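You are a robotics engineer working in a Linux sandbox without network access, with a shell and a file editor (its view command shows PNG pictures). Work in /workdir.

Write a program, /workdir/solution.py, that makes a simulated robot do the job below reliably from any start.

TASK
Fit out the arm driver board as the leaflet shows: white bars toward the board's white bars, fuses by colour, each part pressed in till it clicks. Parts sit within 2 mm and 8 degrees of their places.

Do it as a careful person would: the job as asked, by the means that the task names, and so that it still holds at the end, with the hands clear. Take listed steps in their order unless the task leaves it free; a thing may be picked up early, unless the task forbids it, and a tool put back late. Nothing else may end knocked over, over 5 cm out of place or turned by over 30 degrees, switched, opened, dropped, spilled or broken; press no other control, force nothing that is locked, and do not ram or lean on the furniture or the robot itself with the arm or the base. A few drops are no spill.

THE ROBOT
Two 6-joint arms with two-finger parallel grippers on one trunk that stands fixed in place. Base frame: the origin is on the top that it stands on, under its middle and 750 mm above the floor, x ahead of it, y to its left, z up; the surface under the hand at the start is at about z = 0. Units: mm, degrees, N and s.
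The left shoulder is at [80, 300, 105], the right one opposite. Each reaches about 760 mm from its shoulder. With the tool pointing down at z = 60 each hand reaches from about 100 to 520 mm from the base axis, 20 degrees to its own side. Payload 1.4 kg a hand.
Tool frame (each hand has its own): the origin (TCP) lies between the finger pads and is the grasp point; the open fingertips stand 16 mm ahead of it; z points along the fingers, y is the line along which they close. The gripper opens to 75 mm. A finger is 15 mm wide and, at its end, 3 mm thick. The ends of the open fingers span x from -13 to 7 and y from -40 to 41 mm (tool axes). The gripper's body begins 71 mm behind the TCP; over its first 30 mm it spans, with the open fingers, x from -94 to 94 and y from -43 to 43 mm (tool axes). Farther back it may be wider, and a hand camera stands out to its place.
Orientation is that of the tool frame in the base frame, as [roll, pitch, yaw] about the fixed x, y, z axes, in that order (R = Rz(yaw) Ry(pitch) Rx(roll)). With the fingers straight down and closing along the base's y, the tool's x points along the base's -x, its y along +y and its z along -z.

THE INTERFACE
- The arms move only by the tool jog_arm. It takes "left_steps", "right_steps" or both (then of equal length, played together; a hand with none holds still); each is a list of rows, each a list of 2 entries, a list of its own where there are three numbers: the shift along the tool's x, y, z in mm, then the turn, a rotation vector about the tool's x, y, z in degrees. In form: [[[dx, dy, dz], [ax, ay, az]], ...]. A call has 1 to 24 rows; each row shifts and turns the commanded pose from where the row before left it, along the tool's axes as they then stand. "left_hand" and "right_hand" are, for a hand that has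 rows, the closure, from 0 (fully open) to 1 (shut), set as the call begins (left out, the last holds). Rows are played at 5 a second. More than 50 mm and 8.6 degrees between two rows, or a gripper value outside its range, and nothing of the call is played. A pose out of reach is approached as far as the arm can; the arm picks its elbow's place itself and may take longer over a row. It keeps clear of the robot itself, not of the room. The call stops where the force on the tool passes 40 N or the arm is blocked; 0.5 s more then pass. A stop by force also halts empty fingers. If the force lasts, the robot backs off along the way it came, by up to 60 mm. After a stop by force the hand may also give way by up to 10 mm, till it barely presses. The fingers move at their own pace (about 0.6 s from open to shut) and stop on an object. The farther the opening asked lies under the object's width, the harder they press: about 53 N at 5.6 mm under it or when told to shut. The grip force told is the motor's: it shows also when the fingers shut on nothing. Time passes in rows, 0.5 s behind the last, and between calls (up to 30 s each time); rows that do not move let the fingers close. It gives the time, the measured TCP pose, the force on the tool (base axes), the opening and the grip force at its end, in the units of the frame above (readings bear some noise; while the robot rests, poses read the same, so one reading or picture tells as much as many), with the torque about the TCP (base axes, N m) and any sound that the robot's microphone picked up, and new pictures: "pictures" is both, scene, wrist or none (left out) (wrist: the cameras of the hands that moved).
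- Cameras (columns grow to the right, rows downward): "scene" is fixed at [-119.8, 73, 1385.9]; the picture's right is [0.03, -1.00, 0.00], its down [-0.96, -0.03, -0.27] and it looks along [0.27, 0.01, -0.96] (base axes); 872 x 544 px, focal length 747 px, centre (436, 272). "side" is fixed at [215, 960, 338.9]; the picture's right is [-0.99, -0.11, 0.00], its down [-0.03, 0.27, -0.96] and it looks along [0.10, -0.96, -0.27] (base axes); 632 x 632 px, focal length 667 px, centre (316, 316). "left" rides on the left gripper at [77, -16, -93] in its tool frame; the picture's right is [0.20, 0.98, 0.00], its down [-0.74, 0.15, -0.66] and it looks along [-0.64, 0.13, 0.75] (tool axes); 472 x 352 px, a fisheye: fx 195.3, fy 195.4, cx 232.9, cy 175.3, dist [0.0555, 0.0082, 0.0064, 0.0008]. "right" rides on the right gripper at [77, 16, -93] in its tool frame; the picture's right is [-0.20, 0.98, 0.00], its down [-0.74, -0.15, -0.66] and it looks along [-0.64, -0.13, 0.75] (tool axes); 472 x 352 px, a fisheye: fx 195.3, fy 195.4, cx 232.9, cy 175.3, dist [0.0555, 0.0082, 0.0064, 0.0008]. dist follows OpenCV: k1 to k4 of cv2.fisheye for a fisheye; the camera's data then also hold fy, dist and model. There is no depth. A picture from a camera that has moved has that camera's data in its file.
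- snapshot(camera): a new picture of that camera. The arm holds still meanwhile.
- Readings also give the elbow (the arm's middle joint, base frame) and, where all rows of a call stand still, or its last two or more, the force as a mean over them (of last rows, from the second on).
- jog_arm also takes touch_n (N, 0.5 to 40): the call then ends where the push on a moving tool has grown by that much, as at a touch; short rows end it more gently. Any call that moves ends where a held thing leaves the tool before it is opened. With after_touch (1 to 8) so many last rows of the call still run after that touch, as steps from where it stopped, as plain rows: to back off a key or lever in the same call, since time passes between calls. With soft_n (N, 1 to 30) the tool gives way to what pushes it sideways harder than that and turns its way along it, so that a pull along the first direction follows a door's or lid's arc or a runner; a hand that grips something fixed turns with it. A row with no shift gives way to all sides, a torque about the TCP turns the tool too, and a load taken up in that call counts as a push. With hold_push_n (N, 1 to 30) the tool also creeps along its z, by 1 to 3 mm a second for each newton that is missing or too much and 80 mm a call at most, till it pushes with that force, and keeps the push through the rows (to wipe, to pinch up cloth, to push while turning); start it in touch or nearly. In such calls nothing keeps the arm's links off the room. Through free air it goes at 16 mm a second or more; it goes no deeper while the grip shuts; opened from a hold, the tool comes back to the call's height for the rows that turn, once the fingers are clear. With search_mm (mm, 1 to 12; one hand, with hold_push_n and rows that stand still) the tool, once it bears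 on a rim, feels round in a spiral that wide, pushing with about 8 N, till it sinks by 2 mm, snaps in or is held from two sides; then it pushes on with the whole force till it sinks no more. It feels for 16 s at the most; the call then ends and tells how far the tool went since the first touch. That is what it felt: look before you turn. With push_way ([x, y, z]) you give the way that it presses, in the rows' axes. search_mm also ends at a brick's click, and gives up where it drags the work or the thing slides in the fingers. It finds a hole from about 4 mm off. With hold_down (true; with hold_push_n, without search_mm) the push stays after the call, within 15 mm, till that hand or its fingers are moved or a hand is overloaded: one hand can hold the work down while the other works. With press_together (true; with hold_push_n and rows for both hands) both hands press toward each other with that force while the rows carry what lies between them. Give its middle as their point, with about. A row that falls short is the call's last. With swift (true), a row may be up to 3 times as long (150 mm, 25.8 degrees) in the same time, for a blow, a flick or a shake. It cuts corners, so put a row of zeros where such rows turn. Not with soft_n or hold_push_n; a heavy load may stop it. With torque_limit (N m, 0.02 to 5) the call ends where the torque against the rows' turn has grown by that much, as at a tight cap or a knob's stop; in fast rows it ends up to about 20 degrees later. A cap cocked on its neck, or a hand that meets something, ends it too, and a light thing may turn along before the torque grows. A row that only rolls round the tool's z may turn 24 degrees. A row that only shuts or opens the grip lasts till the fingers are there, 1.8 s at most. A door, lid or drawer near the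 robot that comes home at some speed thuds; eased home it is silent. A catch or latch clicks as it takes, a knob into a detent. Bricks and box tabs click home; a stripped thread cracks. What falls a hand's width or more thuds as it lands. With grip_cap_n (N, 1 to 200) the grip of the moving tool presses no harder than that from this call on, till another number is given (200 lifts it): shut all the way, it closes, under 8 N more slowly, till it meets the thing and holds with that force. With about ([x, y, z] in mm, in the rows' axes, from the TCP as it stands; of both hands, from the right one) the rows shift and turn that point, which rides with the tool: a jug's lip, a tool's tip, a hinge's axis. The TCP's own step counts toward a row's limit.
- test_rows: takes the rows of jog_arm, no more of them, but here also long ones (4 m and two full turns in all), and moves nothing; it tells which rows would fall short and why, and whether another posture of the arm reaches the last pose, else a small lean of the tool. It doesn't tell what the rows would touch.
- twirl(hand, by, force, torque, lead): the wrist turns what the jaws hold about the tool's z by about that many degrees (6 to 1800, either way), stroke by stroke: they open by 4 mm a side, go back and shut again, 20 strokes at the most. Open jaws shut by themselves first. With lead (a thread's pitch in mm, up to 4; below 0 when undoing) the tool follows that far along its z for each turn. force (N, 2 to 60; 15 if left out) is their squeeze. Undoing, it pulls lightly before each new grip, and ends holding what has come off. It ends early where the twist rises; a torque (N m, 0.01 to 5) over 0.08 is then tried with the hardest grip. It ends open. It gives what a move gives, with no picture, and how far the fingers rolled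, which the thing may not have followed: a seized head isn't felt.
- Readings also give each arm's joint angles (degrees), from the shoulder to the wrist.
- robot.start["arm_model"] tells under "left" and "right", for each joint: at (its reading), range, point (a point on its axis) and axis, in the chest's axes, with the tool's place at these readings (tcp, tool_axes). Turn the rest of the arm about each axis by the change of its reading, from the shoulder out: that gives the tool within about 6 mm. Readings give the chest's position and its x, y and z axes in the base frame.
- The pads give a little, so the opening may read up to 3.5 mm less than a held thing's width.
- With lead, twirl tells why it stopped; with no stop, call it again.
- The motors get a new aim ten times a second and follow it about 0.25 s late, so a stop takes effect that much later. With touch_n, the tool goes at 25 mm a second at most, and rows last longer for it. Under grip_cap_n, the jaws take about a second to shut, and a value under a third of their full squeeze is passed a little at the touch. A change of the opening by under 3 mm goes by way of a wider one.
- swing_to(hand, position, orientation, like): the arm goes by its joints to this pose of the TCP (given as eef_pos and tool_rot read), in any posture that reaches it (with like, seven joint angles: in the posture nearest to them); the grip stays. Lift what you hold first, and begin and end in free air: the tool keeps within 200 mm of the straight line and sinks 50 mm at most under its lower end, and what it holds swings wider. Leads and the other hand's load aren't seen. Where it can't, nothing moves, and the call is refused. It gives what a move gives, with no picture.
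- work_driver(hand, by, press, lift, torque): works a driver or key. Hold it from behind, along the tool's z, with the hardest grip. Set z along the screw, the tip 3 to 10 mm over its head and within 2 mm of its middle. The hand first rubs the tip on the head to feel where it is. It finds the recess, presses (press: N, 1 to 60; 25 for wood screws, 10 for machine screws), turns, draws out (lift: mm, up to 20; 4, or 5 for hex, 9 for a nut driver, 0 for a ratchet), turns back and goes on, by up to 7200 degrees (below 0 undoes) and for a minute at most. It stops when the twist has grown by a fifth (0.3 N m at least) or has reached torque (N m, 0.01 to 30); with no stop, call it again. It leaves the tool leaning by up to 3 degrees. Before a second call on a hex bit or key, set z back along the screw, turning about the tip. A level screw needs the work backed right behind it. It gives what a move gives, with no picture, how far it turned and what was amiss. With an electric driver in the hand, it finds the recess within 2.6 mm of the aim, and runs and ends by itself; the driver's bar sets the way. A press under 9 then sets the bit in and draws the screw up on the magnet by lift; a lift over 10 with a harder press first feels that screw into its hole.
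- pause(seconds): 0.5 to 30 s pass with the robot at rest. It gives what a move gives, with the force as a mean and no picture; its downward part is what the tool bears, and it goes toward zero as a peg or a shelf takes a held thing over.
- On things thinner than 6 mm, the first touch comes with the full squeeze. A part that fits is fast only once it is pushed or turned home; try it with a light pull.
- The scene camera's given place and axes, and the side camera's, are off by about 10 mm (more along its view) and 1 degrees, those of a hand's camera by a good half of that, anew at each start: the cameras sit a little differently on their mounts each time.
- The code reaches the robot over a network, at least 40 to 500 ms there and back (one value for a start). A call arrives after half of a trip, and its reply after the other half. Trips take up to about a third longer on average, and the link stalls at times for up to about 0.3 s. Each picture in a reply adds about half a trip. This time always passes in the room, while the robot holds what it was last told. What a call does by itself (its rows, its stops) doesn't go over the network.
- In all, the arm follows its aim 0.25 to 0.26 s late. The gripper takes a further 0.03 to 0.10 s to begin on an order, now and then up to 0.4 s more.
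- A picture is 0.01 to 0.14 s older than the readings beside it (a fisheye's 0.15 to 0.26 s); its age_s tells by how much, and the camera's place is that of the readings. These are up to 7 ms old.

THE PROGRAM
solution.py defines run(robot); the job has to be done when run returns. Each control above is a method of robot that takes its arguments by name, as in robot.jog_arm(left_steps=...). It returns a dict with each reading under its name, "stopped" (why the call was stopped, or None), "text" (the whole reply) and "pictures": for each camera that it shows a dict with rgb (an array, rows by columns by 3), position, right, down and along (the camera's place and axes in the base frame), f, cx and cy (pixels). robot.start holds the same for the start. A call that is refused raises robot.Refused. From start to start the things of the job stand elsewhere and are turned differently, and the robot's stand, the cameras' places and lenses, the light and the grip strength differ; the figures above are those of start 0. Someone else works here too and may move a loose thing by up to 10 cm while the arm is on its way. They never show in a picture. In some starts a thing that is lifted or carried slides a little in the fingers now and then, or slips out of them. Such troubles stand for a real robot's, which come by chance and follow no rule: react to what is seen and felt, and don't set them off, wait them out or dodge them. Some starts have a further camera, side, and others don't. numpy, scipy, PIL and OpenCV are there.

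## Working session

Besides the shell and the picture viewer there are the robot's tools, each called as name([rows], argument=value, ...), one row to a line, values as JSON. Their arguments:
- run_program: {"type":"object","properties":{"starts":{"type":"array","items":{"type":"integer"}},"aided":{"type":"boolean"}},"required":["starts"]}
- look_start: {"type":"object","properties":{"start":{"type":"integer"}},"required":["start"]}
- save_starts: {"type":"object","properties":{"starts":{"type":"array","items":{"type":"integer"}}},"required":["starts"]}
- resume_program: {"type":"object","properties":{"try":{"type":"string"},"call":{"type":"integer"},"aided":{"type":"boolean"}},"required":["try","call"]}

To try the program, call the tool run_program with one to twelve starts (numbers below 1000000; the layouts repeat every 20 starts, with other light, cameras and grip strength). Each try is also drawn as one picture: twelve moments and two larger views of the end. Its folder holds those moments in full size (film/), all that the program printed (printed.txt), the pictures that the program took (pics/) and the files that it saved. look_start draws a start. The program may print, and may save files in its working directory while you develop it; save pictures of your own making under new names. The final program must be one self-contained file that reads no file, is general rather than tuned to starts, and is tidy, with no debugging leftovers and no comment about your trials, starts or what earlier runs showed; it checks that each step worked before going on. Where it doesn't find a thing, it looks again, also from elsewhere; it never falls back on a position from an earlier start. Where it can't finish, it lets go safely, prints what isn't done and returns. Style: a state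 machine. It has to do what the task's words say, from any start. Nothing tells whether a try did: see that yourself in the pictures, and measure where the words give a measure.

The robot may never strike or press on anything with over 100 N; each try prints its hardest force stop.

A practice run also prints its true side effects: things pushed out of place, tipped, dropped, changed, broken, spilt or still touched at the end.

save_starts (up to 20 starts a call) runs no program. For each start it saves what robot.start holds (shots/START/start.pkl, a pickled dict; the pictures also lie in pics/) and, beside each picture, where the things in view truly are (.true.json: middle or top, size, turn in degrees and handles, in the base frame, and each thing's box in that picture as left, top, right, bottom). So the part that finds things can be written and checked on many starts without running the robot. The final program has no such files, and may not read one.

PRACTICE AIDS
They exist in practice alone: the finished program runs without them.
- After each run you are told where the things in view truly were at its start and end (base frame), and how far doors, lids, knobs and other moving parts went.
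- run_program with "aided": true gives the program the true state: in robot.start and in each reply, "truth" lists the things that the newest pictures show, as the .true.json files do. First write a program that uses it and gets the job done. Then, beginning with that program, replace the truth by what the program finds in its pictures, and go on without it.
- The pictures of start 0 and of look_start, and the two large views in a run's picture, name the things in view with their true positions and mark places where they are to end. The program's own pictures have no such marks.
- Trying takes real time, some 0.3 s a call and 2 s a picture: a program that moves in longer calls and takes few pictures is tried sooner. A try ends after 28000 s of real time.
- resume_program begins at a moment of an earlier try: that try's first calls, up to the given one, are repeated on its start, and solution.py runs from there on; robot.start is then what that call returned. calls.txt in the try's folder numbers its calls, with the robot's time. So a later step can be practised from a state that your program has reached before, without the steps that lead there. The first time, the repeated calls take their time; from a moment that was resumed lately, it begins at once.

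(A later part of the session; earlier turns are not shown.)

```bash
cd /workdir; cat src/c_models.py src/d_arm.py
```

```text
# -------------------------------------------------------------------- models

PAINT = dict(plate=(130, 130, 140), pcb=(15, 100, 60), white=(220, 210, 200), socket=(35, 42, 62), slot=(8, 10, 14),
             red=(175, 28, 28), blue=(30, 90, 175), yellow=(205, 170, 25), green=(48, 142, 62), shade=(50, 55, 45),
             text=(120, 160, 140), steel=(175, 180, 195), brass=(90, 70, 32), purple=(78, 33, 112),
             alu=(130, 128, 148), black=(20, 18, 24), orange=(220, 122, 35), glass=(12, 14, 20), navy=(31, 68, 130),
             finger=(25, 24, 24), pink=(210, 140, 150), tray=(200, 195, 200), slate=(30, 40, 59),
             paper=(190, 170, 145), table=(160, 162, 155), shadow=(100, 100, 100))
PCB_TOP, TRAY_FLOOR = 14.6, 4.0
DRIVER_X, RELAY_X, FUSE_X, PLUG_X = (-66, -22, 22, 66), (43, 78), (-72, -42, -12), (26.1, 66.1)


def board_solids():
    """The bare board: x along its long side, y toward the row of drivers."""
    solids = [block("plate", 0, 0, 200, 150, 1.6, 7.1), block("pcb", 0, 0, 186, 136.4, PCB_TOP - 1.6, PCB_TOP)]

    def stand(material, x, y, length, width, top):
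        solids.append(block(material, x, y, length, width, PCB_TOP, top))

    def paint(material, x, y, length, width, z=PCB_TOP):
        solids.append(block(material, x, y, length, width, z, z + 0.1))

    for x, lettering in zip(DRIVER_X, (18, 14, 23, 21)):
        stand("socket:driver", x, 41.24, 26.7, 32, 23.0)
        paint("white", x, 20.8, 25.3, 3.5)
        paint("text", x, 61.9, lettering, 4.5)
        for side in (-1, 1):
            paint("slot", x + side * 10.55, 41.24, 2.9, 28.7, 23.0)
    stand("socket", -56, -5.6, 51.7, 23.7, 23.0)
    paint("white", -86.3, -5.6, 3.5, 22.5)
    stand("socket", 3, -5.6, 24.6, 27.8, 23.0)
    paint("white", 3, -24.2, 23.4, 3.5)
    for side in (-1, 1):
        paint("slot", -56, -5.6 + side * 9.05, 48.2, 2.9, 23.0)
        paint("slot", 3, -5.6 + side * 11.1, 21.1, 2.9, 23.0)
    for x in RELAY_X:
        stand("socket", x, -5.6, 23.6, 16.8, 25.4)
        paint("white", x - 16.1, -5.6, 3.5, 14.7)
        paint("text", x, 7.3, 9, 4.5)
        paint("slot", x - 6.7, -5.6, 3.1, 8, 25.4)
        paint("slot", x + 5.4, -5.6, 8.9, 3.1, 25.4)
    for x in PLUG_X:
        paint("white", x, -58.2, 22.3, 3.5)
        paint("shade", x, -47.6, 20, 8.5)
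        for side in (-1, 1):
            stand("green", x + side * 11, -47.6, 1.9, 11.8, 24.9)
            stand("green", x, -47.6 + side * 5.08, 20, 1.63, 24.9)
    for x, colour in zip(FUSE_X, ("red", "blue", "yellow")):
        stand(colour, x, -47.6, 22.1, 9.1, 24.9)
        paint("text", x, -38.8, 14, 4.5)
        for side in (-1, 1):
            paint("shade:" + colour, x + side * 4.6, -47.6, 7.2, 2.7, 24.9)
    for x, y in [*itertools.product((-88, 88), (-62.9, 62.9)), (0, 18.3)]:
        solids.append(disc("steel", x, y, 1.9, PCB_TOP, 16.3))
    return solids


def moved(T, solids):
    return [(material, apply(T, corners)) for material, corners in solids]


def mark(material, x, y, z):
    return box(material, x, y, (z, z + 0.1))


def pin_rows(apart, length, turned=False):
    """A module's two headers.  As in all parts, z = 0 is at the tips of the pins."""
    solids = [block(material, 0, side * apart / 2, *size) for side in (-1, 1)
              for material, size in (("black", (length, 3.6, 7, 11.9)), ("brass:rough", (length - 2.9, 1.2, 0, 7)))]
    return moved(flat_pose(0, 0, turned * np.pi / 2), solids)


def driver_solids():
    return pin_rows(21.2, 29, True) + [
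        block("purple", 0, 0, 25.9, 33, 11.9, 13.5), block("alu:rough", 0, 3.8, 16.8, 16, 13.5, 28),
        mark("white", (-12.3, 12.3), (-16.2, -10.8), 13.5), disc("steel", -5.9, -7.7, 1.9, 13.5, 15)]


def processor_solids():
    return pin_rows(18.2, 49.5) + [
        block("slate", 0, 0, 55, 23.5, 11.9, 13.5), block("steel", 8.1, 0, 23.7, 15.9, 13.5, 16.2),
        block("steel:plug", -23, 0, 8.4, 8.4, 13.5, 16.1), mark("white", (-15.7, -10.3), (-11.15, 11.15), 13.5)]


def display_solids():
    return pin_rows(22.4, 21.2) + [
        block("navy", 0, 0, 33.8, 32.8, 11.9, 13.5), block("glass", 0, 3.3, 32, 22.1, 13.5, 15.5),
        mark("white", (-15.3, 15.3), (-15.8, -10.3), 13.5)]


def relay_solids():
    return [block("orange", 0, 0, 22.5, 15.5, 9, 33.6), mark("white", (-10.9, -5.5), (-7.3, 7.3), 33.6),
            block("brass", -6.7, 0, 1.2, 6.3, 0, 9), block("brass", 5.4, 0, 7, 1.2, 0, 9)]


def plug_solids():
    solids = [block("green", 0, 0, 21.5, 13.5, 8.4, 23), block("green:tongue", 0, 0, 17.6, 6.9, 0, 8.4),
              mark("white", (-10.2, 10.2), (-6.4, -2), 23)]
    for x in (-7.5, -2.5, 2.5, 7.5):
        solids += [disc("steel", x, 2.8, 1.8, 23, 23.2), block("black", x, -6.75, 3.2, 0.2, 11, 15.6)]
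    return solids


def fuse_solids(colour):
    return [block(colour, 0, 0, 18.4, 4, 6.6, 16.8), block(colour + ":cap", 0, 0, 19.2, 5.1, 16.8, 18.8),
            *(block("steel", x, 0, 5.6, 0.9, 0, 6.6) for x in (-4.6, 4.6))]


def holder(x, y, length, width, top, slots, turned=False):
    """A block in a tray; slots are (x, y, length, width)."""
    solids = [block("pink", 0, 0, length, width, TRAY_FLOOR, top)] + [block("shade", *s, top, top + 0.1) for s in slots]
    return moved(flat_pose(x, y, turned * np.pi / 2), solids)


def modules_tray_solids():
    solids = holder(-26.03, 75.36, 27, 29.9, 11.9, [(0, y, 21.1, 2.3) for y in (-11.1, 11.1)])
    solids += holder(65.8, 74.47, 53.9, 26.1, 11.9, [(0, y, 48.2, 2.3) for y in (-9.05, 9.05)])
    for x, y in itertools.product((-17.98, 66.29), (-89.32, -9.39)):
        solids += holder(x, y, 29.2, 33.8, 11.9, [(x, 0, 2.3, 28.7) for x in (-10.55, 10.55)], x > 0 and y < -50)
    return solids


def fuse_tray_solids():
    solids = []
    for x in (-71.8, 8):
        solids += holder(x, 71.86, 25.4, 19, 14.5, [(-6.7, 0, 2.6, 7.5), (5.4, 0, 8.4, 2.6)], x > 0)
        solids.append(block("shade:well", x, -5.85, 19.6, 8.2, TRAY_FLOOR, TRAY_FLOOR + 0.1))
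        for side in (-1, 1):
            solids += holder(x + side * 11.4, -5.85, 3.2, 13.6, 13.6, []) + holder(x, side * 5.45 - 5.85, 19.6, 2.7, 13.6, [])
    for x in (-76.7, -12.28, 52.14):
        solids += holder(x, -82.16, 23.7, 11, 13.6, [(x, 0, 6.8, 2.2) for x in (-4.6, 4.6)])
    return solids


TRAY_BOTTOM = block("tray", 0, 0, 274.7, 291.7, 0, TRAY_FLOOR)
TRAY_RIM = [block("tray:rim", side * x, side * y, length, width, 0, 9.5) for side in (-1, 1)
            for x, y, length, width in ((138.67, 0, 2.7, 285), (0, 147.2, 268, 2.7))]
TRAY_CARD = block("paper", 0, 147.7, 91.6, 2, TRAY_FLOOR, 40.5)


# The leaflet's green pictures, x along its lower edge and y up its slope, and the slices that cover its stand.
LEAFLET_PICTURES = ((-152, 196, 80, 45), (-52, 196, 80, 45), (48, 193, 80, 48), (157, 200, 84, 76),
                    (-155, 65, 94, 85), (-58, 55, 90, 80), (49, 74, 80, 46), (150, 69, 90, 67))
LEAFLET_SLOPE = pose(rot(0, 60 * DEG))
LEAFLET_SLICES = [box("paper", (-218, 218), (y - 8, 200), (0, min(1.73 * y + 14, 270)))[1] for y in range(0, 156, 6)]

# Sections of a finger: z, the two ends in x, the inner face, the outer face at the low and at the high x.
TIP = 15.0
FINGER = ((13.8, -6.0, 5.85, 0, 2, 2.75), (-7.2, -24.4, 5.4, 0.3, 5, 6.5), (-24, -40.5, 5.9, 1.8, 8, 11.7),
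          (-39, -57.8, 5.6, 2.5, 13, 18.6), (-55, -88, 7.7, 2.7, 17, 22.1))


def finger_solids(gap):
    return [(f"finger:{side}{k}",
             np.array([(x, side * (gap / 2 + y), z) for z, low, high, inner, thin, thick in FINGER[k:k + 2]
                       for x, y in ((low, inner), (high, inner), (high, thick), (low, thin))]))
            for side in (-1, 1) for k in range(len(FINGER) - 1)]


def palm_model(gap):
    """What else of the gripper shows in its own camera."""
    roots = [box("finger", (-88, 9), (side * gap / 2, side * (gap / 2 + 23)), (-72, -54)) for side in (-1, 1)]
    return Model(roots + [box("finger", (-94, 13), (y, y + 31), (-85, -67)) for y in (-62, -31, 0, 31)])



# --------------------------------------------------------------- calibration

@dataclass
class Sight:
    """A landmark's pose in a hand camera, with the weight of each direction."""
    side: str
    q: np.ndarray
    way: np.ndarray
    name: str
    place: int
    seen: np.ndarray
    whiten: np.ndarray


class Calibration:
    """Where the hand cameras truly are, learnt from the sight of things that lie flat on the table.

    An arm's errors are its foot's pose, joint offsets, the camera's mount, play and sag under load.
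    """

    SIGMA = np.r_[spread((12, 12, 8), (1.2, 1.2, 2)), DEG * np.array([1, 1.5, 2, 3, 2, 3]), spread(6, 0.6),
                  np.full(6, 0.06 * DEG), DEG * np.array([0.01, 0.06, 0.06, 0.3, 0.3, 0.01])]
    WOBBLE, ROAM, SURPRISE = spread(0.55, 0.18), np.array([300, 300, 1.0]), 55

    def __init__(self, mounts):
        self.mounts = mounts
        self.errors = {side: np.zeros(30) for side in SIDES}
        self.places, self.sights = np.zeros((0, 3)), []

    @staticmethod
    def joint_errors(errors, way, load):
        play = DEG * np.array([0.12, 0.03, 0, 0.11, 0.14, 0.24]) + errors[..., 18:24]
        sag = DEG * np.array([0, 0.05, 0.05, 0.2, 0, 0]) + errors[..., 24:30]
        lean = DEG * np.array([0, 0, 0, 0.14, 0.14, 0])
        return errors[..., 6:12] - play * way + sag * load + lean * np.tanh(load / 0.1)

    @staticmethod
    def foot(side, errors):
        return pose(p=ARM_FOOT[side]) @ exp6(errors[..., :6]) @ inv(pose(p=ARM_FOOT[side]))

    def camera(self, side, q, way=0.0, errors=None):
        """True pose of a camera at joint readings q, reached by moving each joint the given way."""
        errors = self.errors[side] if errors is None else errors
        flange = forward(side, q + self.joint_errors(errors, way, gravity_load(q)))
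        return self.foot(side, errors) @ flange @ self.mounts[side] @ exp6(errors[..., 12:18])

    def readings(self, side, camera, way=0.0):
        """The inverse of camera(), with the margin to the end of the joints' range."""
        errors = self.errors[side]
        flange = inv(self.foot(side, errors)) @ camera @ inv(self.mounts[side] @ exp6(errors[12:18]))
        true, margin = inverse(side, flange)
        q = true - self.joint_errors(errors, way, gravity_load(true))
        return q, np.minimum(margin, inverse(side, forward(side, q))[1])

    def place(self, name):
        """Where a landmark was last seen."""
        sights = [sight for sight in self.sights if sight.name == name]
        return flat_pose(*self.places[sights[-1].place]) if sights else None

    def add(self, view, name, match):
        """Notes that a view shows a landmark as matched."""
        covariance = 4 * np.linalg.inv(match.information + np.diag(spread(50, 20) ** -2)) + np.diag(self.WOBBLE ** 2)
        places = [sight.place for sight in self.sights if sight.name == name]
        if not places:
            places, self.places = [len(self.places)], np.vstack([self.places, (*match.T[:2, 3], yaw_of(match.T))])
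        self.sights.append(Sight(view.side, view.q, view.way, name, places[-1], inv(view.T) @ match.T,
                                 np.linalg.cholesky(np.linalg.inv(covariance)).T))

    def linearise(self):
        """Misfits of all sights and their slopes by all unknowns, both in standard deviations."""
        rest, slopes = np.zeros((len(self.sights), 6)), np.zeros((len(self.sights), 6, 60 + self.places.size))
        nudges = np.vstack([np.zeros(33), np.diag(np.r_[self.SIGMA, self.ROAM]) * 1e-3])[:, None]
        for k, side in enumerate(SIDES):
            rows = [i for i, sight in enumerate(self.sights) if sight.side == side]
            if rows:
                _, q, way, _, place, seen, whiten = map(np.array, zip(*(vars(self.sights[i]).values() for i in rows)))
                cameras = self.camera(side, q, way, self.errors[side] + nudges[..., :30])
                places = flat_pose(*np.moveaxis(self.places[place] + nudges[..., 30:], -1, 0))
                misfits = np.einsum("nij,knj->nik", whiten, log6(inv(places) @ cameras @ seen))
                for i, index, misfit in zip(rows, place, misfits):
                    columns = np.r_[30 * k + np.arange(30), 60 + 3 * index + np.arange(3)]
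                    rest[i], slopes[i][:, columns] = misfit[:, 0], (misfit[:, 1:] - misfit[:, :1]) * 1e3
        return rest, slopes

    def adjust(self):
        """Least squares.  Returns the misfits that are left, their slopes, and the covariance of the unknowns."""
        for _ in range(6):
            rest, slopes = self.linearise()
            flat = slopes.reshape(rest.size, -1)
            covariance = np.linalg.inv(flat.T @ flat + np.eye(flat.shape[1]))
            prior = np.r_[self.errors["left"] / self.SIGMA, self.errors["right"] / self.SIGMA, np.zeros(self.places.size)]
            move = -covariance @ (flat.T @ rest.ravel() + prior)
            for k, side in enumerate(SIDES):
                self.errors[side] = self.errors[side] + move[30 * k:30 * k + 30] * self.SIGMA
            self.places = self.places + move[60:].reshape(-1, 3) * self.ROAM
            if abs(slopes @ move).max() < 1:
                break
        return rest + slopes @ move, slopes, covariance

    def solve(self):
        """Adjusts errors and places to the sights.

        Where it explains much, a landmark is taken to have been moved between two sights, or a sight to be wrong.
        """
        while self.sights:
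            rest, slopes, covariance = self.adjust()
            wrong = [r @ np.linalg.solve(1.001 * np.eye(6) - J @ covariance @ J.T, r) for r, J in zip(rest, slopes)]
            moved = np.zeros(len(self.sights))
            for index in range(len(self.places)):
                own, pull, cross = np.s_[60 + 3 * index:63 + 3 * index], np.zeros(3), np.zeros((3, len(covariance)))
                for i in [i for i, sight in enumerate(self.sights) if sight.place == index][:0:-1]:
                    pull, cross = pull + slopes[i][:, own].T @ rest[i], cross + slopes[i][:, own].T @ slopes[i]
                    moved[i] = pull @ np.linalg.solve(cross[:, own] + np.eye(3) - cross @ covariance @ cross.T, pull)
            if max(moved.max(), max(wrong)) < self.SURPRISE:
                return
            if moved.max() > 0.85 * max(wrong):
                index = self.sights[moved.argmax()].place
                self.places = np.vstack([self.places, self.places[index]])
                for sight in self.sights[moved.argmax():]:
                    if sight.place == index:
                        sight.place = len(self.places) - 1
            else:
                del self.sights[np.argmax(wrong)]


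class Lag:
    """How far each joint comes to rest short of its command, by load and direction; a Kalman filter."""

    NOISE = DEG * np.array([0.11, 0.16, 0.25, 0.2, 0.12, 0.14])

    def __init__(self):
        self.state = DEG * np.array([(0, 0, 0.35, 0, 0, 0), (0, 0, 0.1, 0.13, 0, 0), (-0.45, 0, 0.3, 0.12, 0, 0),
                                     (0.2, 0, 0.35, 0.4, 0, 0), (0, 0, 0.5, 0.6, 0, 0), (0, 0, 0.65, 0, 0, 0)])
        self.covariance = np.tile(np.diag((DEG * np.array([0.3, 0.08, 0.2, 0.06, 0.1, 0.1])) ** 2), (6, 1, 1))

    @staticmethod
    def features(q, way):
        load = gravity_load(q)
        return np.stack([np.ones_like(load), load, way, way * abs(load), way > 0, way < 0], -1)

    def expect(self, q, way):
        return (self.features(q, way) * self.state).sum(-1)

    def learn(self, q, way, lag, slid, travel):
        """Takes in the lag of the joints that were sliding at the end of a free move."""
        keep = np.exp(-travel / (25 * DEG))
        fade = np.diag([1, 1, 1, 1, keep, keep])
        self.state = self.state @ fade
        self.covariance = fade @ self.covariance @ fade + (np.eye(6) - fade ** 2) * (0.12 * DEG) ** 2
        features = self.features(q, way)
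        for j in np.flatnonzero(slid):
            spreads = self.covariance[j] @ features[j]
            gain = spreads / (features[j] @ spreads + self.NOISE[j] ** 2)
            self.state[j] += gain * np.clip(lag[j] - features[j] @ self.state[j], -DEG, DEG)
            self.covariance[j] -= np.outer(gain, spreads)


# -------------------------------------------------------------------- motion

class Stopped(Exception):
    """A move ended early, on a force or a block."""


def read_pose(reply, side):
    R = Rotation.from_euler("xyz", reply[side + "_tool_rot"], degrees=True).as_matrix()
    return pose(R, reply[side + "_eef_pos"])


def given_mount(reply, side):
    picture = reply["pictures"][side]
    R = Rotation.from_matrix(np.array([picture["right"], picture["down"], picture["along"]]).T).as_matrix()
    return inv(read_pose(reply, side)) @ pose(R, picture["position"])


class Arm:
    """One arm with its hand.  All poses in and out are true ones, by the calibration."""

    OPEN = 75.0

    def __init__(self, robot, side, calibration):
        self.robot, self.side, self.calibration = robot, side, calibration
        self.mount, self.measured = calibration.mounts[side], False
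        self.lag, self.way, self.push = Lag(), np.zeros(6), np.zeros(6)
        self.note(robot.start)
        self.command, self.load, self.stopped = self.q, np.zeros((0, 3)), False
        self.note_lens()

    def note_lens(self):
        """Marks which pixels show the table, well clear of the open fingers and of the picture's edge."""
        view = self.view()
        self.lens = view.hide(*view.fingers, 8)
        self.lens.valid = cv2.erode(self.lens.valid, np.ones((25, 25)), borderType=cv2.BORDER_CONSTANT, borderValue=0)

    def note(self, reply):
        self.reply, self.gap = reply, reply[self.side + "_finger_gap"]
        self.q = inverse(self.side, read_pose(reply, self.side))[0]

    @property
    def T(self):
        return self.tool(self.q, self.way)

    def tool(self, q, way=0.0):
        return self.calibration.camera(self.side, q, way) @ inv(self.mount)

    def joints(self, T, way=0.0):
        return self.calibration.readings(self.side, T @ self.mount, way)

    def resync(self):
        """Gives the arm an absolute command, as the last one is unknown at the start and after a stop."""
        command = self.q + self.lag.expect(self.q, np.zeros(6))
        T = forward(self.side, command)
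        self.note(self.robot.swing_to(hand=self.side, position=T[:3, 3].tolist(),
                                      orientation=Rotation.from_matrix(T[:3, :3]).as_euler("xyz", True).tolist()))
        self.command, self.push, self.stopped = command, np.zeros(6), False

    def send(self, commands, gap=None, pictures="none", **options):
        """Plays commanded joint angles as rows of jog_arm."""
        waypoints = [self.command]
        for command in np.clip(commands, JOINT_RANGE[:, 0] + 0.4 * DEG, JOINT_RANGE[:, 1] - 0.4 * DEG):
            waypoints += list(self.arc(waypoints[-1], command, 48, 8.3))
        poses = forward(self.side, np.array(waypoints))
        rows = [[step[:3].tolist(), (step[3:] / DEG).tolist()] for step in log6(inv(poses[:-1]) @ poses[1:])]
        if gap is not None:
            options[self.side + "_hand"] = float(np.clip(1 - gap / self.OPEN, 0, 1))
        for first in range(0, len(rows), 24):
            self.note(self.robot.jog_arm(**{self.side + "_steps": rows[first:first + 24]}, **options,
                                         pictures=pictures if first + 24 >= len(rows) else "none"))
            if self.reply["stopped"] or "out of reach" in self.reply["text"]:
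                self.command, self.push, self.stopped = self.q, np.zeros(6), True
                raise Stopped(self.reply["stopped"] or "out of reach")
        self.command = waypoints[-1]

    def follow(self, path, free=True, still=1, **options):
        """Moves through joint readings, leading each joint by its lag.  Returns a View if one is asked for."""
        start, turned, pushes = self.q, self.q.copy(), []
        for q in path:
            moving = abs(q - turned) > np.where(np.sign(q - turned) == self.push, 0, 0.06 * DEG)
            self.push = np.where(moving, np.sign(q - turned), self.push)
            turned = np.where(moving, q, turned)
            pushes.append(self.push)
        commands = list(path + self.lag.expect(np.array(path), np.array(pushes)))
        self.send(commands + commands[-1:] * still, **options)
        trail = np.vstack([start, path[:-1]]) if len(path) > 1 else start[None]
        slid = ((self.q - trail) * self.push).max(0) > 0.25 * DEG
        self.way = np.where(slid, self.push, np.clip(self.way + (self.q - start) / (0.15 * DEG), -1, 1))
        if free:
            self.lag.learn(self.q, self.push, self.command - self.q, slid, abs(self.q - start).max())
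        return self.view() if "pictures" in options else None

    def arc(self, start, end, mm=42, degrees=7):
        """Joint angles on the straight way from start to end, no more than a row apart."""
        count = 1
        while True:
            path = np.linspace(start, end, count + 1)
            poses = forward(self.side, path)
            distance, angle = gap_between(poses[:-1], poses[1:])
            excess = max(distance.max() / mm, angle.max() / (degrees * DEG))
            if excess <= 1:
                return path[1:]
            count = int(count * excess) + 1

    def swing(self, T, **options):
        return self.follow(self.arc(self.q, self.joints(T)[0]), **options)

    def slide(self, T, step=15.0, **options):
        """Moves the tool along a straight line."""
        start = self.T
        distance, angle = gap_between(start, T)
        count = int(max(distance / step, angle / (6 * DEG))) + 1
        poses = blend(start, T, np.arange(1, count + 1) / count)
        way = np.sign(self.joints(T)[0] - self.joints(start)[0])
        return self.follow(self.joints(poses, way)[0], **options)

    def miss(self, T, point):
        """The turns of shoulder and wrist that would bring a point of the tool to its place and yaw at T."""
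        now, joints = self.T, np.eye(6)[[1, 3, 4, 5]]

        def offset(other):
            return np.concatenate([apply(other, [point])[..., 0, :] - apply(now, [point])[0], log6(other @ inv(now))[..., 5:]], -1)

        return np.linalg.solve(offset(self.tool(self.q + 1e-3 * joints, self.way)).T * 1e3, offset(T)) @ joints

    def trim(self, T, point, mm):
        """Sets the wrist so that the shoulder alone will bring the point to its place.

        The joints stick and slip by chance, so each backs off and comes again till it rests near enough.
        """
        for attempt in range(8):
            turns = self.miss(T, point)
            off = abs(turns) > (np.inf, np.inf, np.inf, mm / 240, mm / 170, 0.8 * DEG) * np.array(1 + 0.15 * attempt)
            dprint("      trim", (turns * (0, 0, 0, 240, 170, 57))[3:]) #DEV
            if not off.any():
                break
            goal, way = self.q + turns, np.where(turns < 0, -1, 1) * off
            back = np.minimum(goal * way - 0.6 * DEG, self.q * way) * way + self.lag.expect(goal, -way)
            commands = [back, back] + [goal + self.lag.expect(goal, way)] * 2
            self.send([np.where(off, command, self.command) for command in commands])
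            self.way, self.push = np.where(off, way, self.way), np.where(off, way, self.push)
            self.lag.learn(self.q, way, self.command - self.q, off, 0)

    def lower(self, angle, **options):
        """Turns the shoulder alone, which takes the tool down along a line that is known exactly."""
        way = np.sign(angle)
        goal = self.command + SHOULDER * (self.q + angle + self.lag.expect(self.q, way * SHOULDER) - self.command)
        self.send([*np.linspace(self.command, goal, 3 + int(abs(angle) / DEG))[1:], goal], **options)
        self.way[1] = self.push[1] = way
        return self.view() if "pictures" in options else None

    def lever(self, T):
        """How far the fingertips at T are from the shoulder's axis."""
        out = apply(T, [(0, 0, TIP)])[0] - ARM_FOOT[self.side]
        return np.hypot(np.hypot(out[0], out[1]) - 20, out[2] - 105)

    def halt_over(self, T, rise, **options):
        """Goes to where the shoulder alone has some mm left to bring the tool to T."""
        return self.slide(self.tool(self.joints(T)[0] - SHOULDER * rise / self.lever(T)), 12, **options)

    def settle(self, T, point, mm, beyond=0.0, rise=5.0):
        """Brings a point of the tool to within some mm of its place at T, or on beyond it if nothing is in the way."""
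        self.halt_over(T, rise)
        self.trim(T, point, mm)
        self.lower(self.miss(T, point)[1] + beyond / self.lever(T))

    def stay(self, rows=1, **options):
        self.send([self.command] * rows, **options)
        return self.view() if "pictures" in options else None

    def view(self):
        """The picture of the last reply, with the gripper's body masked out."""
        view = View(self.reply["pictures"][self.side], self.calibration.camera(self.side, self.q, self.way))
        view.side, view.q, view.way, view.gap = self.side, self.q, self.way, self.gap
        view.fingers, view.sure = (Model(finger_solids(self.gap)), self.T), self.measured
        return view.hide(palm_model(self.gap), self.T, 3)

    def find_fingers(self, views):
        """Measures the camera's mount from the open fingers, which alone stay sharp in the mean of many views."""
        mean = View(dict(self.reply["pictures"][self.side], rgb=255 * np.mean([v.image for v in views], 0)), self.mount)
        fingers = Model(finger_solids(views[0].gap))
        mean.valid[int(mean.pixels(np.array([(6.0, y, -40.0) for y in (-55, 55)]))[:, 1].min()):] = 0
        patch = Patch(mean, fingers.points, 40, 2)
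        light = patch.image.sum(-1)
        dark = np.clip(0.55 - light / np.percentile(light[patch.valid > 0.9], 60), -0.3, 0.3) * patch.valid

        def overlap(T):
            near, label = patch.near.copy(), patch.label.copy()
            patch.cast(fingers, T, near, label, 1)
            return dark.ravel()[patch.cell[label > 0]].sum()

        best = np.eye(4)
        for step in (8, 5, 3, 2, 1):
            best = max((best @ shift(*way) for way in itertools.product((-step, 0, step), repeat=3)), key=overlap)
        self.mount = inv(fit([mean], fingers, best, spread(4, 0.1), ((2, 5), (1, 10))).T) @ self.mount
        self.measured = True
```

```bash
cd /workdir; cat src/e_room.py src/f_find.py
```

```text
# ------------------------------------------------------------------ clearance

def finger_points(gap):
    """Points on both fingers, dense near the tips."""
    sections = np.array(FINGER)
    points = []
    for z in (TIP, TIP - 2.5, 9, 4, -2, -9, -17, -26, -36, -46, -55):
        low, high, inner, thin, thick = (np.interp(-z, -sections[:, 0], column) for column in sections.T[1:])
        rounding = 2.5 * (z == TIP)
        for share in np.linspace(0, 1, 4 if z > -10 else 3):
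            x = low + rounding + share * (high - low - 2 * rounding)
            faces = (inner, thin + share * (thick - thin)) if z > 0 or share == 0 else (thin + share * (thick - thin),)
            points += [(x, side * (gap / 2 + y), z) for y in faces for side in (-1, 1)]
    return np.array(points)


def body_points(side):
    """Points on the gripper's body and on its camera."""
    y = -16 if side == "left" else 16
    body = itertools.product((-94, -60, -25, 12), (-48, -16, 16, 48), (-66,))
    back = itertools.product((-94, 12), (-48, 0, 48), (-95,))
    camera = [(x, y + dy, z) for x, z in ((96, -82), (66, -92), (108, -106), (70, -125)) for dy in (-19, 19)]
    return np.array([*body, *back, *camera], float)


def arm_balls(side, q):
    """Centres of balls that cover an arm from the foot to the fingers; BALL_RADII has their sizes."""
    frames = links(side, q)
    spots = ((0, [(0, 0, -75), (0, 0, -35)]), (1, [(0, 0, z) for z in range(0, 265, 44)]),
             (2, [(60, 0, 55), (110, 0, 60), (160, 0, 60), (205, 0, 60), (245, 0, 60)]), (3, [(0, 0, -74)]),
             (6, [(-44, 0, -120), (-70, 25, -75), (-70, -25, -75), (-15, 25, -75), (-15, -25, -75), (30, 0, -125),
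                  (85, -16 if side == "left" else 16, -100), (-20, 0, -30), (0, 0, 0)]))
    return np.concatenate([apply(frames[link], points) for link, points in spots], -2)


BALL_RADII = np.array([40, 40, 42] + [34] * 5 + [42] + [32] * 4 + [42, 44, 40] + [34] * 4 + [22, 30, 36, 24], float)
SHOULDER_BALLS, WRIST_BALLS, ARM_BALLS, HAND_BALLS = np.s_[:8], np.s_[9:16], np.s_[:17], np.s_[16:]


def room_between(a, b, first=np.s_[:], second=np.s_[:]):
    """Least distance between the chosen balls of two arms."""
    distance = np.linalg.norm(a[..., first, None, :] - b[..., None, second, :], axis=-1)
    return (distance - BALL_RADII[first, None] - BALL_RADII[second]).min((-1, -2))


class Terrain:
    """Heights of all that stands on the table, in cells of 1 mm."""

    LOW, SIZE, TALL = np.array([-200, -950]), np.array([1000, 1900]), 255
    RADII = np.array([0, 1, 2, 3, 5, 8, 12, 17, 24, 33, 45, 62])

    def __init__(self, floors, obstacles):
        """Takes lists of convex solids, as their corners: those to stand on, and those to keep clear of."""
        self.floor, layers = self.heights(floors), [self.heights(obstacles)]
        for step in np.diff(self.RADII):
            grown = layers[-1]
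            for k in range(step):
                shape = cv2.MORPH_CROSS if (self.RADII[len(layers) - 1] + k) % 2 else cv2.MORPH_RECT
                grown = cv2.dilate(grown, cv2.getStructuringElement(shape, (3, 3)))
            layers.append(grown)
        self.layers = np.stack(layers, -1)

    def heights(self, solids):
        heights = np.zeros(self.SIZE, np.uint8)
        for corners in sorted(solids, key=lambda corners: corners[:, 2].max()):
            outline = cv2.convexHull((corners[:, :2] - self.LOW)[:, ::-1].round().astype(np.int32))
            cv2.fillConvexPoly(heights, outline, int(np.clip(round(corners[:, 2].max()), 0, self.TALL)))
        return heights

    def cells(self, points):
        index = np.clip(points[..., :2] - self.LOW + 0.5, 0, self.SIZE - 1).astype(int)
        return index[..., 0], index[..., 1]

    def distance(self, points):
        """From points to the nearest obstacle, up to the largest radius."""
        tops = self.layers[self.cells(points)]
        rise = np.maximum(points[..., 2:].astype(np.float32) - tops, 0)
        rise[tops == 0], rise[tops == self.TALL] = 99, 0
        across = np.r_[0, (self.RADII[1:] + self.RADII[:-1]) / 2].astype(np.float32)
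        return np.sqrt((rise ** 2 + across ** 2).min(-1))

    def height(self, points):
        """Of points over the floor under them."""
        return points[..., 2] - self.floor[self.cells(points)]

    def in_sight(self, points, eyes):
        """Whether nothing stands between points and eyes, but for what is right at the points."""
        rays = eyes - points
        steps = np.minimum(np.array([22, 30, 40, 52, 68, 90, 120, 160]) / np.linalg.norm(rays, axis=-1)[..., None], 1)
        way = points[..., None, :] + rays[..., None, :] * steps[..., None]
        return (way[..., 2] > self.layers[self.cells(way) + (3,)]).all(-1)

    def room(self, T, points):
        """What is left between tool points and the obstacles, and between them and the floor.

        Points far from the fingertips are placed less exactly, and so need more.
        """
        need = 0.5 + 0.06 * np.linalg.norm(points - (0, 0, TIP), axis=1)
        world = apply(T, points)
        return (self.distance(world) - need).min(-1), (self.height(world) - need).min(-1)

    def arm_room(self, side, q):
        """What is left around the wrist and forearm, and between the hand and its own shoulder."""
        balls = arm_balls(side, q)
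        wrist = balls[..., WRIST_BALLS, :]
        outside = (np.minimum(self.distance(wrist), wrist[..., 2]) - BALL_RADII[WRIST_BALLS]).min(-1)
        return np.minimum(2 * outside, room_between(balls, balls, SHOULDER_BALLS, HAND_BALLS))


class Blocked(Exception):
    """There is no way to do what was asked."""


class Mover:
    """Moves the two arms clear of the terrain and of each other."""

    ROOM = 18
    STRAY = 22  # is added over the floor, for parts that are not where they were seen

    def __init__(self, robot, calibration):
        self.arms = [Arm(robot, side, calibration) for side in SIDES]
        self.terrain, self.random = None, np.random.default_rng(1)

    def other(self, arm):
        return self.arms[arm is self.arms[0]]

    @staticmethod
    def points(arm, gap):
        return np.vstack([finger_points(gap), body_points(arm.side)])

    def room(self, arm, q, gap=None, other=None):
        """The least room around an arm and its load, at each of the joint readings q."""
        points = np.vstack([self.points(arm, arm.gap if gap is None else gap), arm.load])
        beside, above = self.terrain.room(arm.tool(q), points)
        rooms = [beside, above - self.STRAY, self.terrain.arm_room(arm.side, q)]
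        if other is not False:
            partner = self.other(arm)
            rooms.append(room_between(arm_balls(arm.side, q), arm_balls(partner.side, partner.q)))
        return np.min(rooms, 0)

    def route(self, arm, goal, gap):
        """The shortest of many random ways that keeps its room."""
        ends = np.array([arm.q, goal])
        least = np.minimum(self.room(arm, ends, gap) - 1, self.ROOM)
        ways = [ends]
        for scale in (0.3, 0.6, 1.0, 1.5):
            for shares in ([0.5], [0.1, 0.9], [0, 0.5, 1], [0], [1]):
                noise = self.random.normal(size=(40, len(shares), 6)) * scale * DEG * np.array([10, 22, 22, 25, 20, 15])
                vias = np.clip(arm.q + np.outer(shares, goal - arm.q) + noise, *(JOINT_RANGE + (0.06, -0.06)).T)
                vias = vias[inverse(arm.side, forward(arm.side, vias))[1].min(1) > 0.03]
                ways += [np.vstack([arm.q, via, goal]) for via in vias]
        ways.sort(key=lambda way: np.linalg.norm(np.diff(way, axis=0) * (4, 4, 3, 2, 2, 1), axis=1).sum())
        for way in ways:
            fine = np.vstack([arm.arc(a, b, 14, 5) for a, b in zip(way, way[1:])])
            along = np.cumsum(np.linalg.norm(np.diff(forward(arm.side, fine)[:, :3, 3], axis=0, prepend=0), axis=1))
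            need = np.minimum(np.minimum(least[0] + 0.1 * (along - along[0]), least[1] + 0.1 * (along[-1] - along)),
                              self.ROOM)
            if all((self.room(arm, fine[k::4], gap) >= need[k::4]).all() for k in range(min(4, len(fine)))):
                return np.vstack([arm.arc(a, b) for a, b in zip(way, way[1:])])
        raise Blocked("no free way")

    def travel(self, arm, goal, **options):
        return arm.follow(self.route(arm, goal, options.get("gap")), **options)

    def vantages(self, arm, aims, distances, count=3000):
        """Random joint readings from which the camera looks down on one of the aims, with the cameras' poses."""
        draw = self.random.uniform
        cameras = tool_pose((0, 0, 0), draw(-np.pi, np.pi, count), draw(-45, 30, count) * DEG,
                            draw(-25, 25, count) * DEG) @ arm.mount
        rays = arm.lens.rays(draw(110, 360, count), draw(40, 140, count)).T
        offsets = (cameras[:, :3, :3] @ rays[..., None])[..., 0] * draw(*distances, (count, 1))
        cameras[:, :3, 3] = self.random.choice(aims, count) - offsets
        q, margin = arm.joints(cameras @ inv(arm.mount))
        good = (margin > 0.07) & (offsets[:, 2] < -0.45 * np.linalg.norm(offsets, axis=1))
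        return q[good], cameras[good]

    @staticmethod
    def sharpness(arm, cameras, points):
        """How well each camera would see each point: pixels to the mm across and along the table, in the mean."""
        local = apply(inv(cameras), points)
        at = np.clip(arm.lens.project(local), 0, arm.lens.size - 1).astype(int)
        distance = np.linalg.norm(local, axis=-1)
        steepness = np.clip((cameras[..., None, 2, 3] - points[:, 2]) / distance, 0, 1)
        return arm.lens.valid[at[..., 1], at[..., 0]] * arm.lens.focal[0] / distance * np.sqrt(steepness)

    def look_from_best(self, arm, q, scores, room=14):
        """Takes a picture from the best of the joint readings q that has room and a way to it."""
        order = np.argsort(-(scores - 0.04 * np.linalg.norm(q - arm.q, axis=1)))
        for batch in np.array_split(order, len(order) // 100 + 1):
            for i in batch[self.room(arm, q[batch]) > room][:2]:
                try:
                    return self.travel(arm, q[i], still=2, pictures="wrist")
                except Blocked:
                    continue
        raise Blocked("no place to look from")

# ------------------------------------------------------------- finding things

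TONE_AXES = np.array([(1 / 3, 1 / 3, 1 / 3), (0.707, -0.707, 0), (0.408, 0.408, -0.816)], np.float32).T


def tone(colours):
    """Brightness and two axes of hue, all logarithmic."""
    return np.log(np.maximum(colours, 0) + 0.06).astype(np.float32) @ TONE_AXES


def likeness(tones, colour):
    """From 0 to 1: whether tones could be those of a colour, in other light or somewhat washed out."""
    wanted = tone(np.asarray(colour, np.float32))
    hue, seen = wanted[..., 1:], tones[..., 1:]
    strength = np.linalg.norm(hue, axis=-1)
    share = np.clip((seen * hue).sum(-1) / (strength ** 2 + 1e-4), 0.55, 1.6)
    tolerance = 0.03 + 0.14 * strength + 0.025 * np.exp(-wanted[..., 0])
    tint = ((seen - share[..., None] * hue) ** 2).sum(-1) / tolerance ** 2
    light = np.maximum(abs(tones[..., 0] - wanted[..., 0]) - 0.25, 0) / 0.25
    return np.exp(-(tint + light ** 2) / 2)


def evidence(image, inks, behind=()):
    """For each ink from -1 to 1: how much more the pixels look like it than like the ground or what is behind.

    Grey is taken for shadow where it is wide, and for slate under a sheen where it is narrow.
    """
    tones = tone(image)
    like = {name: likeness(tones, np.array(PAINT[name]) / 255) for name in {*inks, "table", "tray", "shadow"}}
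    narrow = np.clip(4 * cv2.morphologyEx(tones[..., 0], cv2.MORPH_BLACKHAT, np.ones((13, 13))) - 1, 0, 1)
    like["slate"] = np.maximum(like.get("slate", 0), narrow)
    ground = np.max([like[name] for name in ("table", "tray", "shadow")], 0) * (1 - narrow)
    ground = np.max([ground] + [likeness(tones, colour) for colour in behind], 0)
    return np.stack([like[ink] - ground for ink in inks], -1).astype(np.float32)


def grid(x, y, cell, z=0.0):
    """Points of a rectangle, rows along y and columns along x."""
    return np.stack(np.broadcast_arrays(*np.meshgrid(np.arange(*x, cell), np.arange(*y, cell)), z), -1).astype(float)


class Landmark:
    """A large thing with a flat pattern: the board, a tray or the leaflet."""

    CELL = 4

    def __init__(self, name, solids, inks, height):
        self.name, self.model, self.inks, self.height = name, Model(solids), inks, height
        self.keys = np.array([corners.mean(0) for material, corners in solids if material.split(":")[0] in inks])
        self.reach = int(np.linalg.norm(self.model.points[:, :2], axis=1).max() / self.CELL + 1) * self.CELL
        plan = np.zeros((2 * self.reach + 1,) * 2, np.uint8)
        for material, corners in sorted(solids, key=lambda solid: solid[1][:, 2].max()):
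            ink = material.split(":")[0]
            outline = cv2.convexHull((corners[:, :2] + self.reach).round().astype(np.int32))
            cv2.fillConvexPoly(plan, outline, inks.index(ink) + 1 if ink in inks else 0)
        self.plan = smooth(np.eye(len(inks) + 1, dtype=np.float32)[plan][..., 1:], 2.5)

    def pattern(self, yaw):
        size = 2 * self.reach // self.CELL + 1
        turn = rot(2, yaw)[:2, :2] / self.CELL
        return cv2.warpAffine(self.plan, np.c_[turn, size // 2 - turn @ (self.reach, self.reach)], (size, size))

    def search(self, view, x, y, yaws, plane=np.eye(4)):
        """The best score of the pattern within a rectangle of a plane, and the pose that has it."""
        points = grid((x[0] - self.reach, x[1] + self.reach + 1), (y[0] - self.reach, y[1] + self.reach + 1),
                      self.CELL, self.height)
        colours, valid = view.sample(apply(plane, points))
        marks = evidence(colours, self.inks) * valid[..., None]
        best = -1, None
        for yaw in yaws:
            pattern = self.pattern(yaw)
            scores = cv2.matchTemplate(marks, pattern, cv2.TM_CCORR) / pattern.sum()
            row, column = np.unravel_index(scores.argmax(), scores.shape)
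            if scores[row, column] > best[0]:
                best = scores[row, column], plane @ flat_pose(x[0] + column * self.CELL, y[0] + row * self.CELL, yaw)
        return best

    def sharp_share(self, view, T):
        """The share of the pattern that a view shows, from near enough and steeply enough."""
        keys = apply(T, self.keys)
        sight = view.T[:3, 3] - keys
        distance = np.linalg.norm(sight, axis=1)
        return (view.sample(keys[None])[1][0] & (distance < 420) & (sight @ T[:3, 2] > 0.4 * distance)).mean()

    def match(self, view, T, share=0.55):
        """The fit to a view from a pose nearby, if it is a convincing one."""
        if self.sharp_share(view, T) < share:
            return None
        best = fit([view], self.model, T, spread(4, 1.5), ((2, 5), (1, 4)), stiffness=3)
        if best.agreement < 0.6 or gap_between(T, best.T)[0] > 3:
            wide = fit([view], self.model, T, spread(20, 8), ((6, 8), (3, 8), (2, 4), (1, 4)), stiffness=3)
            best = max(best, wide, key=lambda found: found.agreement)
        return best if self.sharp_share(view, best.T) >= share and best.agreement > 0.47 else None

    def find(self, view, T):
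        """Looks for the landmark at T and then around there, or anywhere if T is None."""
        if T is None:
            area = (120, 520), (-650, 550)
        elif self.sharp_share(view, T) < 0.55:
            return None
        elif match := self.match(view, T):
            return match
        else:
            area = T[:2, 3:] + (-140, 140)
        score, found = self.search(view, *area, np.arange(0, 360, 6) * DEG)
        return self.match(view, found) if score > 0.15 else None


def find_leaflet(views):
    """The pose of the leaflet's lower edge, or None: where the views agree on its pattern of green."""
    cell, best = 6, (0.45, None)
    sheet, band = grid((-210, 210), (6, 300), cell), grid((-540, 640), (6, 300), cell)
    pattern = np.any([(abs(sheet[..., :2] - (x, y)) < (length / 2, width / 2)).all(-1)
                      for x, y, length, width in LEAFLET_PICTURES], 0).astype(np.float32)
    greens = [np.clip(tone(view.image) @ np.float32((0, -0.87, 0.5)), 0, 0.2) for view in views]
    for x in range(420, 600, 6):
        edge = flat_pose(x, 0, -90 * DEG)
        green, valid = map(np.array, zip(*(view.sample(apply(edge @ LEAFLET_SLOPE, band), image)
                                           for view, image in zip(views, greens))))
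        mean = ((green * valid).sum(0) / (valid.sum(0) + 1)).astype(np.float32)
        scores = cv2.matchTemplate(mean, pattern, cv2.TM_CCOEFF_NORMED)[0]
        if scores.max() > best[0]:
            best = scores.max(), edge @ shift(-330 + cell * scores.argmax())
    return best[1]


def sphere(count):
    """Evenly spread directions."""
    z, angle = 1 - (2 * np.arange(count) + 1) / count, 2.39996 * np.arange(count)
    return np.c_[np.sqrt(1 - z * z) * np.cos(angle), np.sqrt(1 - z * z) * np.sin(angle), z]


def turns(ups, count):
    """Rotations that bring each of a thing's directions `ups` to the top, at evenly spread yaws."""
    level = np.array([Rotation.align_vectors([(0, 0, 1)], [up])[0].as_matrix() for up in ups])
    return (rot(2, np.arange(count) * 2 * np.pi / count)[:, None] @ level).reshape(-1, 3, 3)


class Looks:
    """A part as dots of ink seen from many directions, to try thousands of poses quickly."""

    DIRECTIONS, DOTS = sphere(200), 200

    def __init__(self, solids, inks):
        self.inks, corners = inks, np.vstack([corners for _, corners in solids])
        self.centre, radius = (corners.min(0) + corners.max(0)) / 2, np.linalg.norm(np.ptp(corners, axis=0)) / 2
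        self.corners = corners[ConvexHull(corners).vertices]
        self.dots, self.dot_inks, self.areas, self.radius = [], [], [], radius
        planes = [hull_planes(corners) for _, corners in solids]
        names = np.array([inks.index(material.split(":")[0]) for material, _ in solids])
        k = np.arange(1200) + 0.5
        plate = radius * np.sqrt(k / len(k))[:, None] * np.c_[np.cos(2.39996 * k), np.sin(2.39996 * k), 0 * k]
        for direction, R in zip(self.DIRECTIONS, turns(self.DIRECTIONS, 1)):
            feet, heights = self.centre + plate @ R, []
            for faces in planes:
                slope = faces[:, :3] @ direction + 1e-9
                levels = -(feet @ faces[:, :3].T + faces[:, 3]) / slope
                top = levels[:, slope > 0].min(1)
                heights.append(np.where(top > levels[:, slope < 0].max(1), top, -np.inf))
            top = np.max(heights, 0)
            hits = np.flatnonzero(np.isfinite(top))
            chosen = hits[np.linspace(0, len(hits) - 1, self.DOTS).astype(int)]
            self.dots.append(feet[chosen] + top[chosen, None] * direction)
            self.dot_inks.append(names[np.argmax(heights, 0)[chosen]])
            self.areas.append(np.pi * radius ** 2 * len(hits) / len(k))
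        self.dots, self.dot_inks, self.areas = map(np.array, (self.dots, self.dot_inks, self.areas))

    def lying(self, R, spot):
        """Poses with the middle over a spot and the lowest corner at its height."""
        places = spot - R @ self.centre
        places[:, 2] = spot[..., 2] - (R[:, 2] @ self.corners.T).min(1)
        return pose(R, places)

    def marks(self, view, spot, reach, scenery):
        """The evidence for each ink around a spot."""
        patch = Patch(view, spot + (self.radius + reach) * sphere(20), 2)
        marks = evidence(patch.image, self.inks, patch.backdrops(scenery)) * patch.valid[..., None]
        return patch, np.pad(smooth(marks, 0.8), ((1, 1), (1, 1), (0, 0)))

    def scores(self, marked, poses, shifts):
        """For each pose and each shift of it: the evidence under its dots, in mm2 and in the mean over the views."""
        total, weights, middle = 0, 0, apply(poses, [self.centre]).mean((0, 1))
        for patch, marks in marked:
            view = patch.view
            direction = ((apply(inv(poses), [view.T[:3, 3]])[:, 0] - self.centre) @ self.DIRECTIONS.T).argmax(1)
            at = view.pixels(apply(poses, self.dots[direction])) - patch.low + 1.5
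            moves = np.rint(view.pixels(middle + shifts) - view.pixels(middle)).astype(np.int32)
            column = np.clip(at[..., :1].astype(np.int32) + moves[:, 0], 0, marks.shape[1] - 1)
            row = np.clip(at[..., 1:].astype(np.int32) + moves[:, 1], 0, marks.shape[0] - 1)
            found = marks.ravel()[(row * marks.shape[1] + column) * marks.shape[2] + self.dot_inks[direction][..., None]]
            weight = 1 / np.linalg.norm(view.T[:3, 3] - middle)
            total, weights = total + weight * found.mean(1) * self.areas[direction][:, None], weights + weight
        return total / weights

    def colour_share(self, views, T, scenery):
        """From -1 to 1: how well the views show the part's colours at a pose."""
        marked = [self.marks(view, apply(T, [self.centre])[0], 2, scenery) for view in views]
        return self.scores(marked, T[None], np.zeros((1, 3))).item() / self.areas.mean()

    def climb(self, marked, poses, shifts, keep):
        """The best few poses, each at its best shift, and their scores."""
        scores = np.vstack([self.scores(marked, batch, shifts) for batch in np.array_split(poses, len(poses) // 200 + 1)])
        order = np.argsort(-scores.max(1))[:keep]
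        return pose(p=shifts[scores[order].argmax(1)]) @ poses[order], scores[order].max(1)

    def search(self, marked, poses, reach):
        """Distinct poses that suit the evidence, the best first."""
        steps = np.arange(-reach, reach + 1, 4)
        poses = self.climb(marked, poses, np.array(list(itertools.product(steps, steps, [0]))), 24)[0]
        about = shift(*self.centre)
        for mm, degrees in ((2, 9), (1, 4.5)):
            nudges = about @ exp6(np.c_[np.zeros((7, 3)), np.vstack([np.zeros(3), np.eye(3), -np.eye(3)]) * degrees * DEG])
            shifts = mm * np.array(list(itertools.product((-1, 0, 1), repeat=3)))
            poses, scores = zip(*(self.climb(marked, T @ nudges @ inv(about), shifts, 1) for T in poses))
            poses, scores = np.vstack(poses), np.hstack(scores)
        distinct = []
        for T in poses[np.argsort(-scores)][:(scores > 0.75 * scores.max()).sum() or 1]:
            if all(gap_between(T, known)[1] > 25 * DEG for known in distinct):
                distinct.append(T)
        return distinct
```

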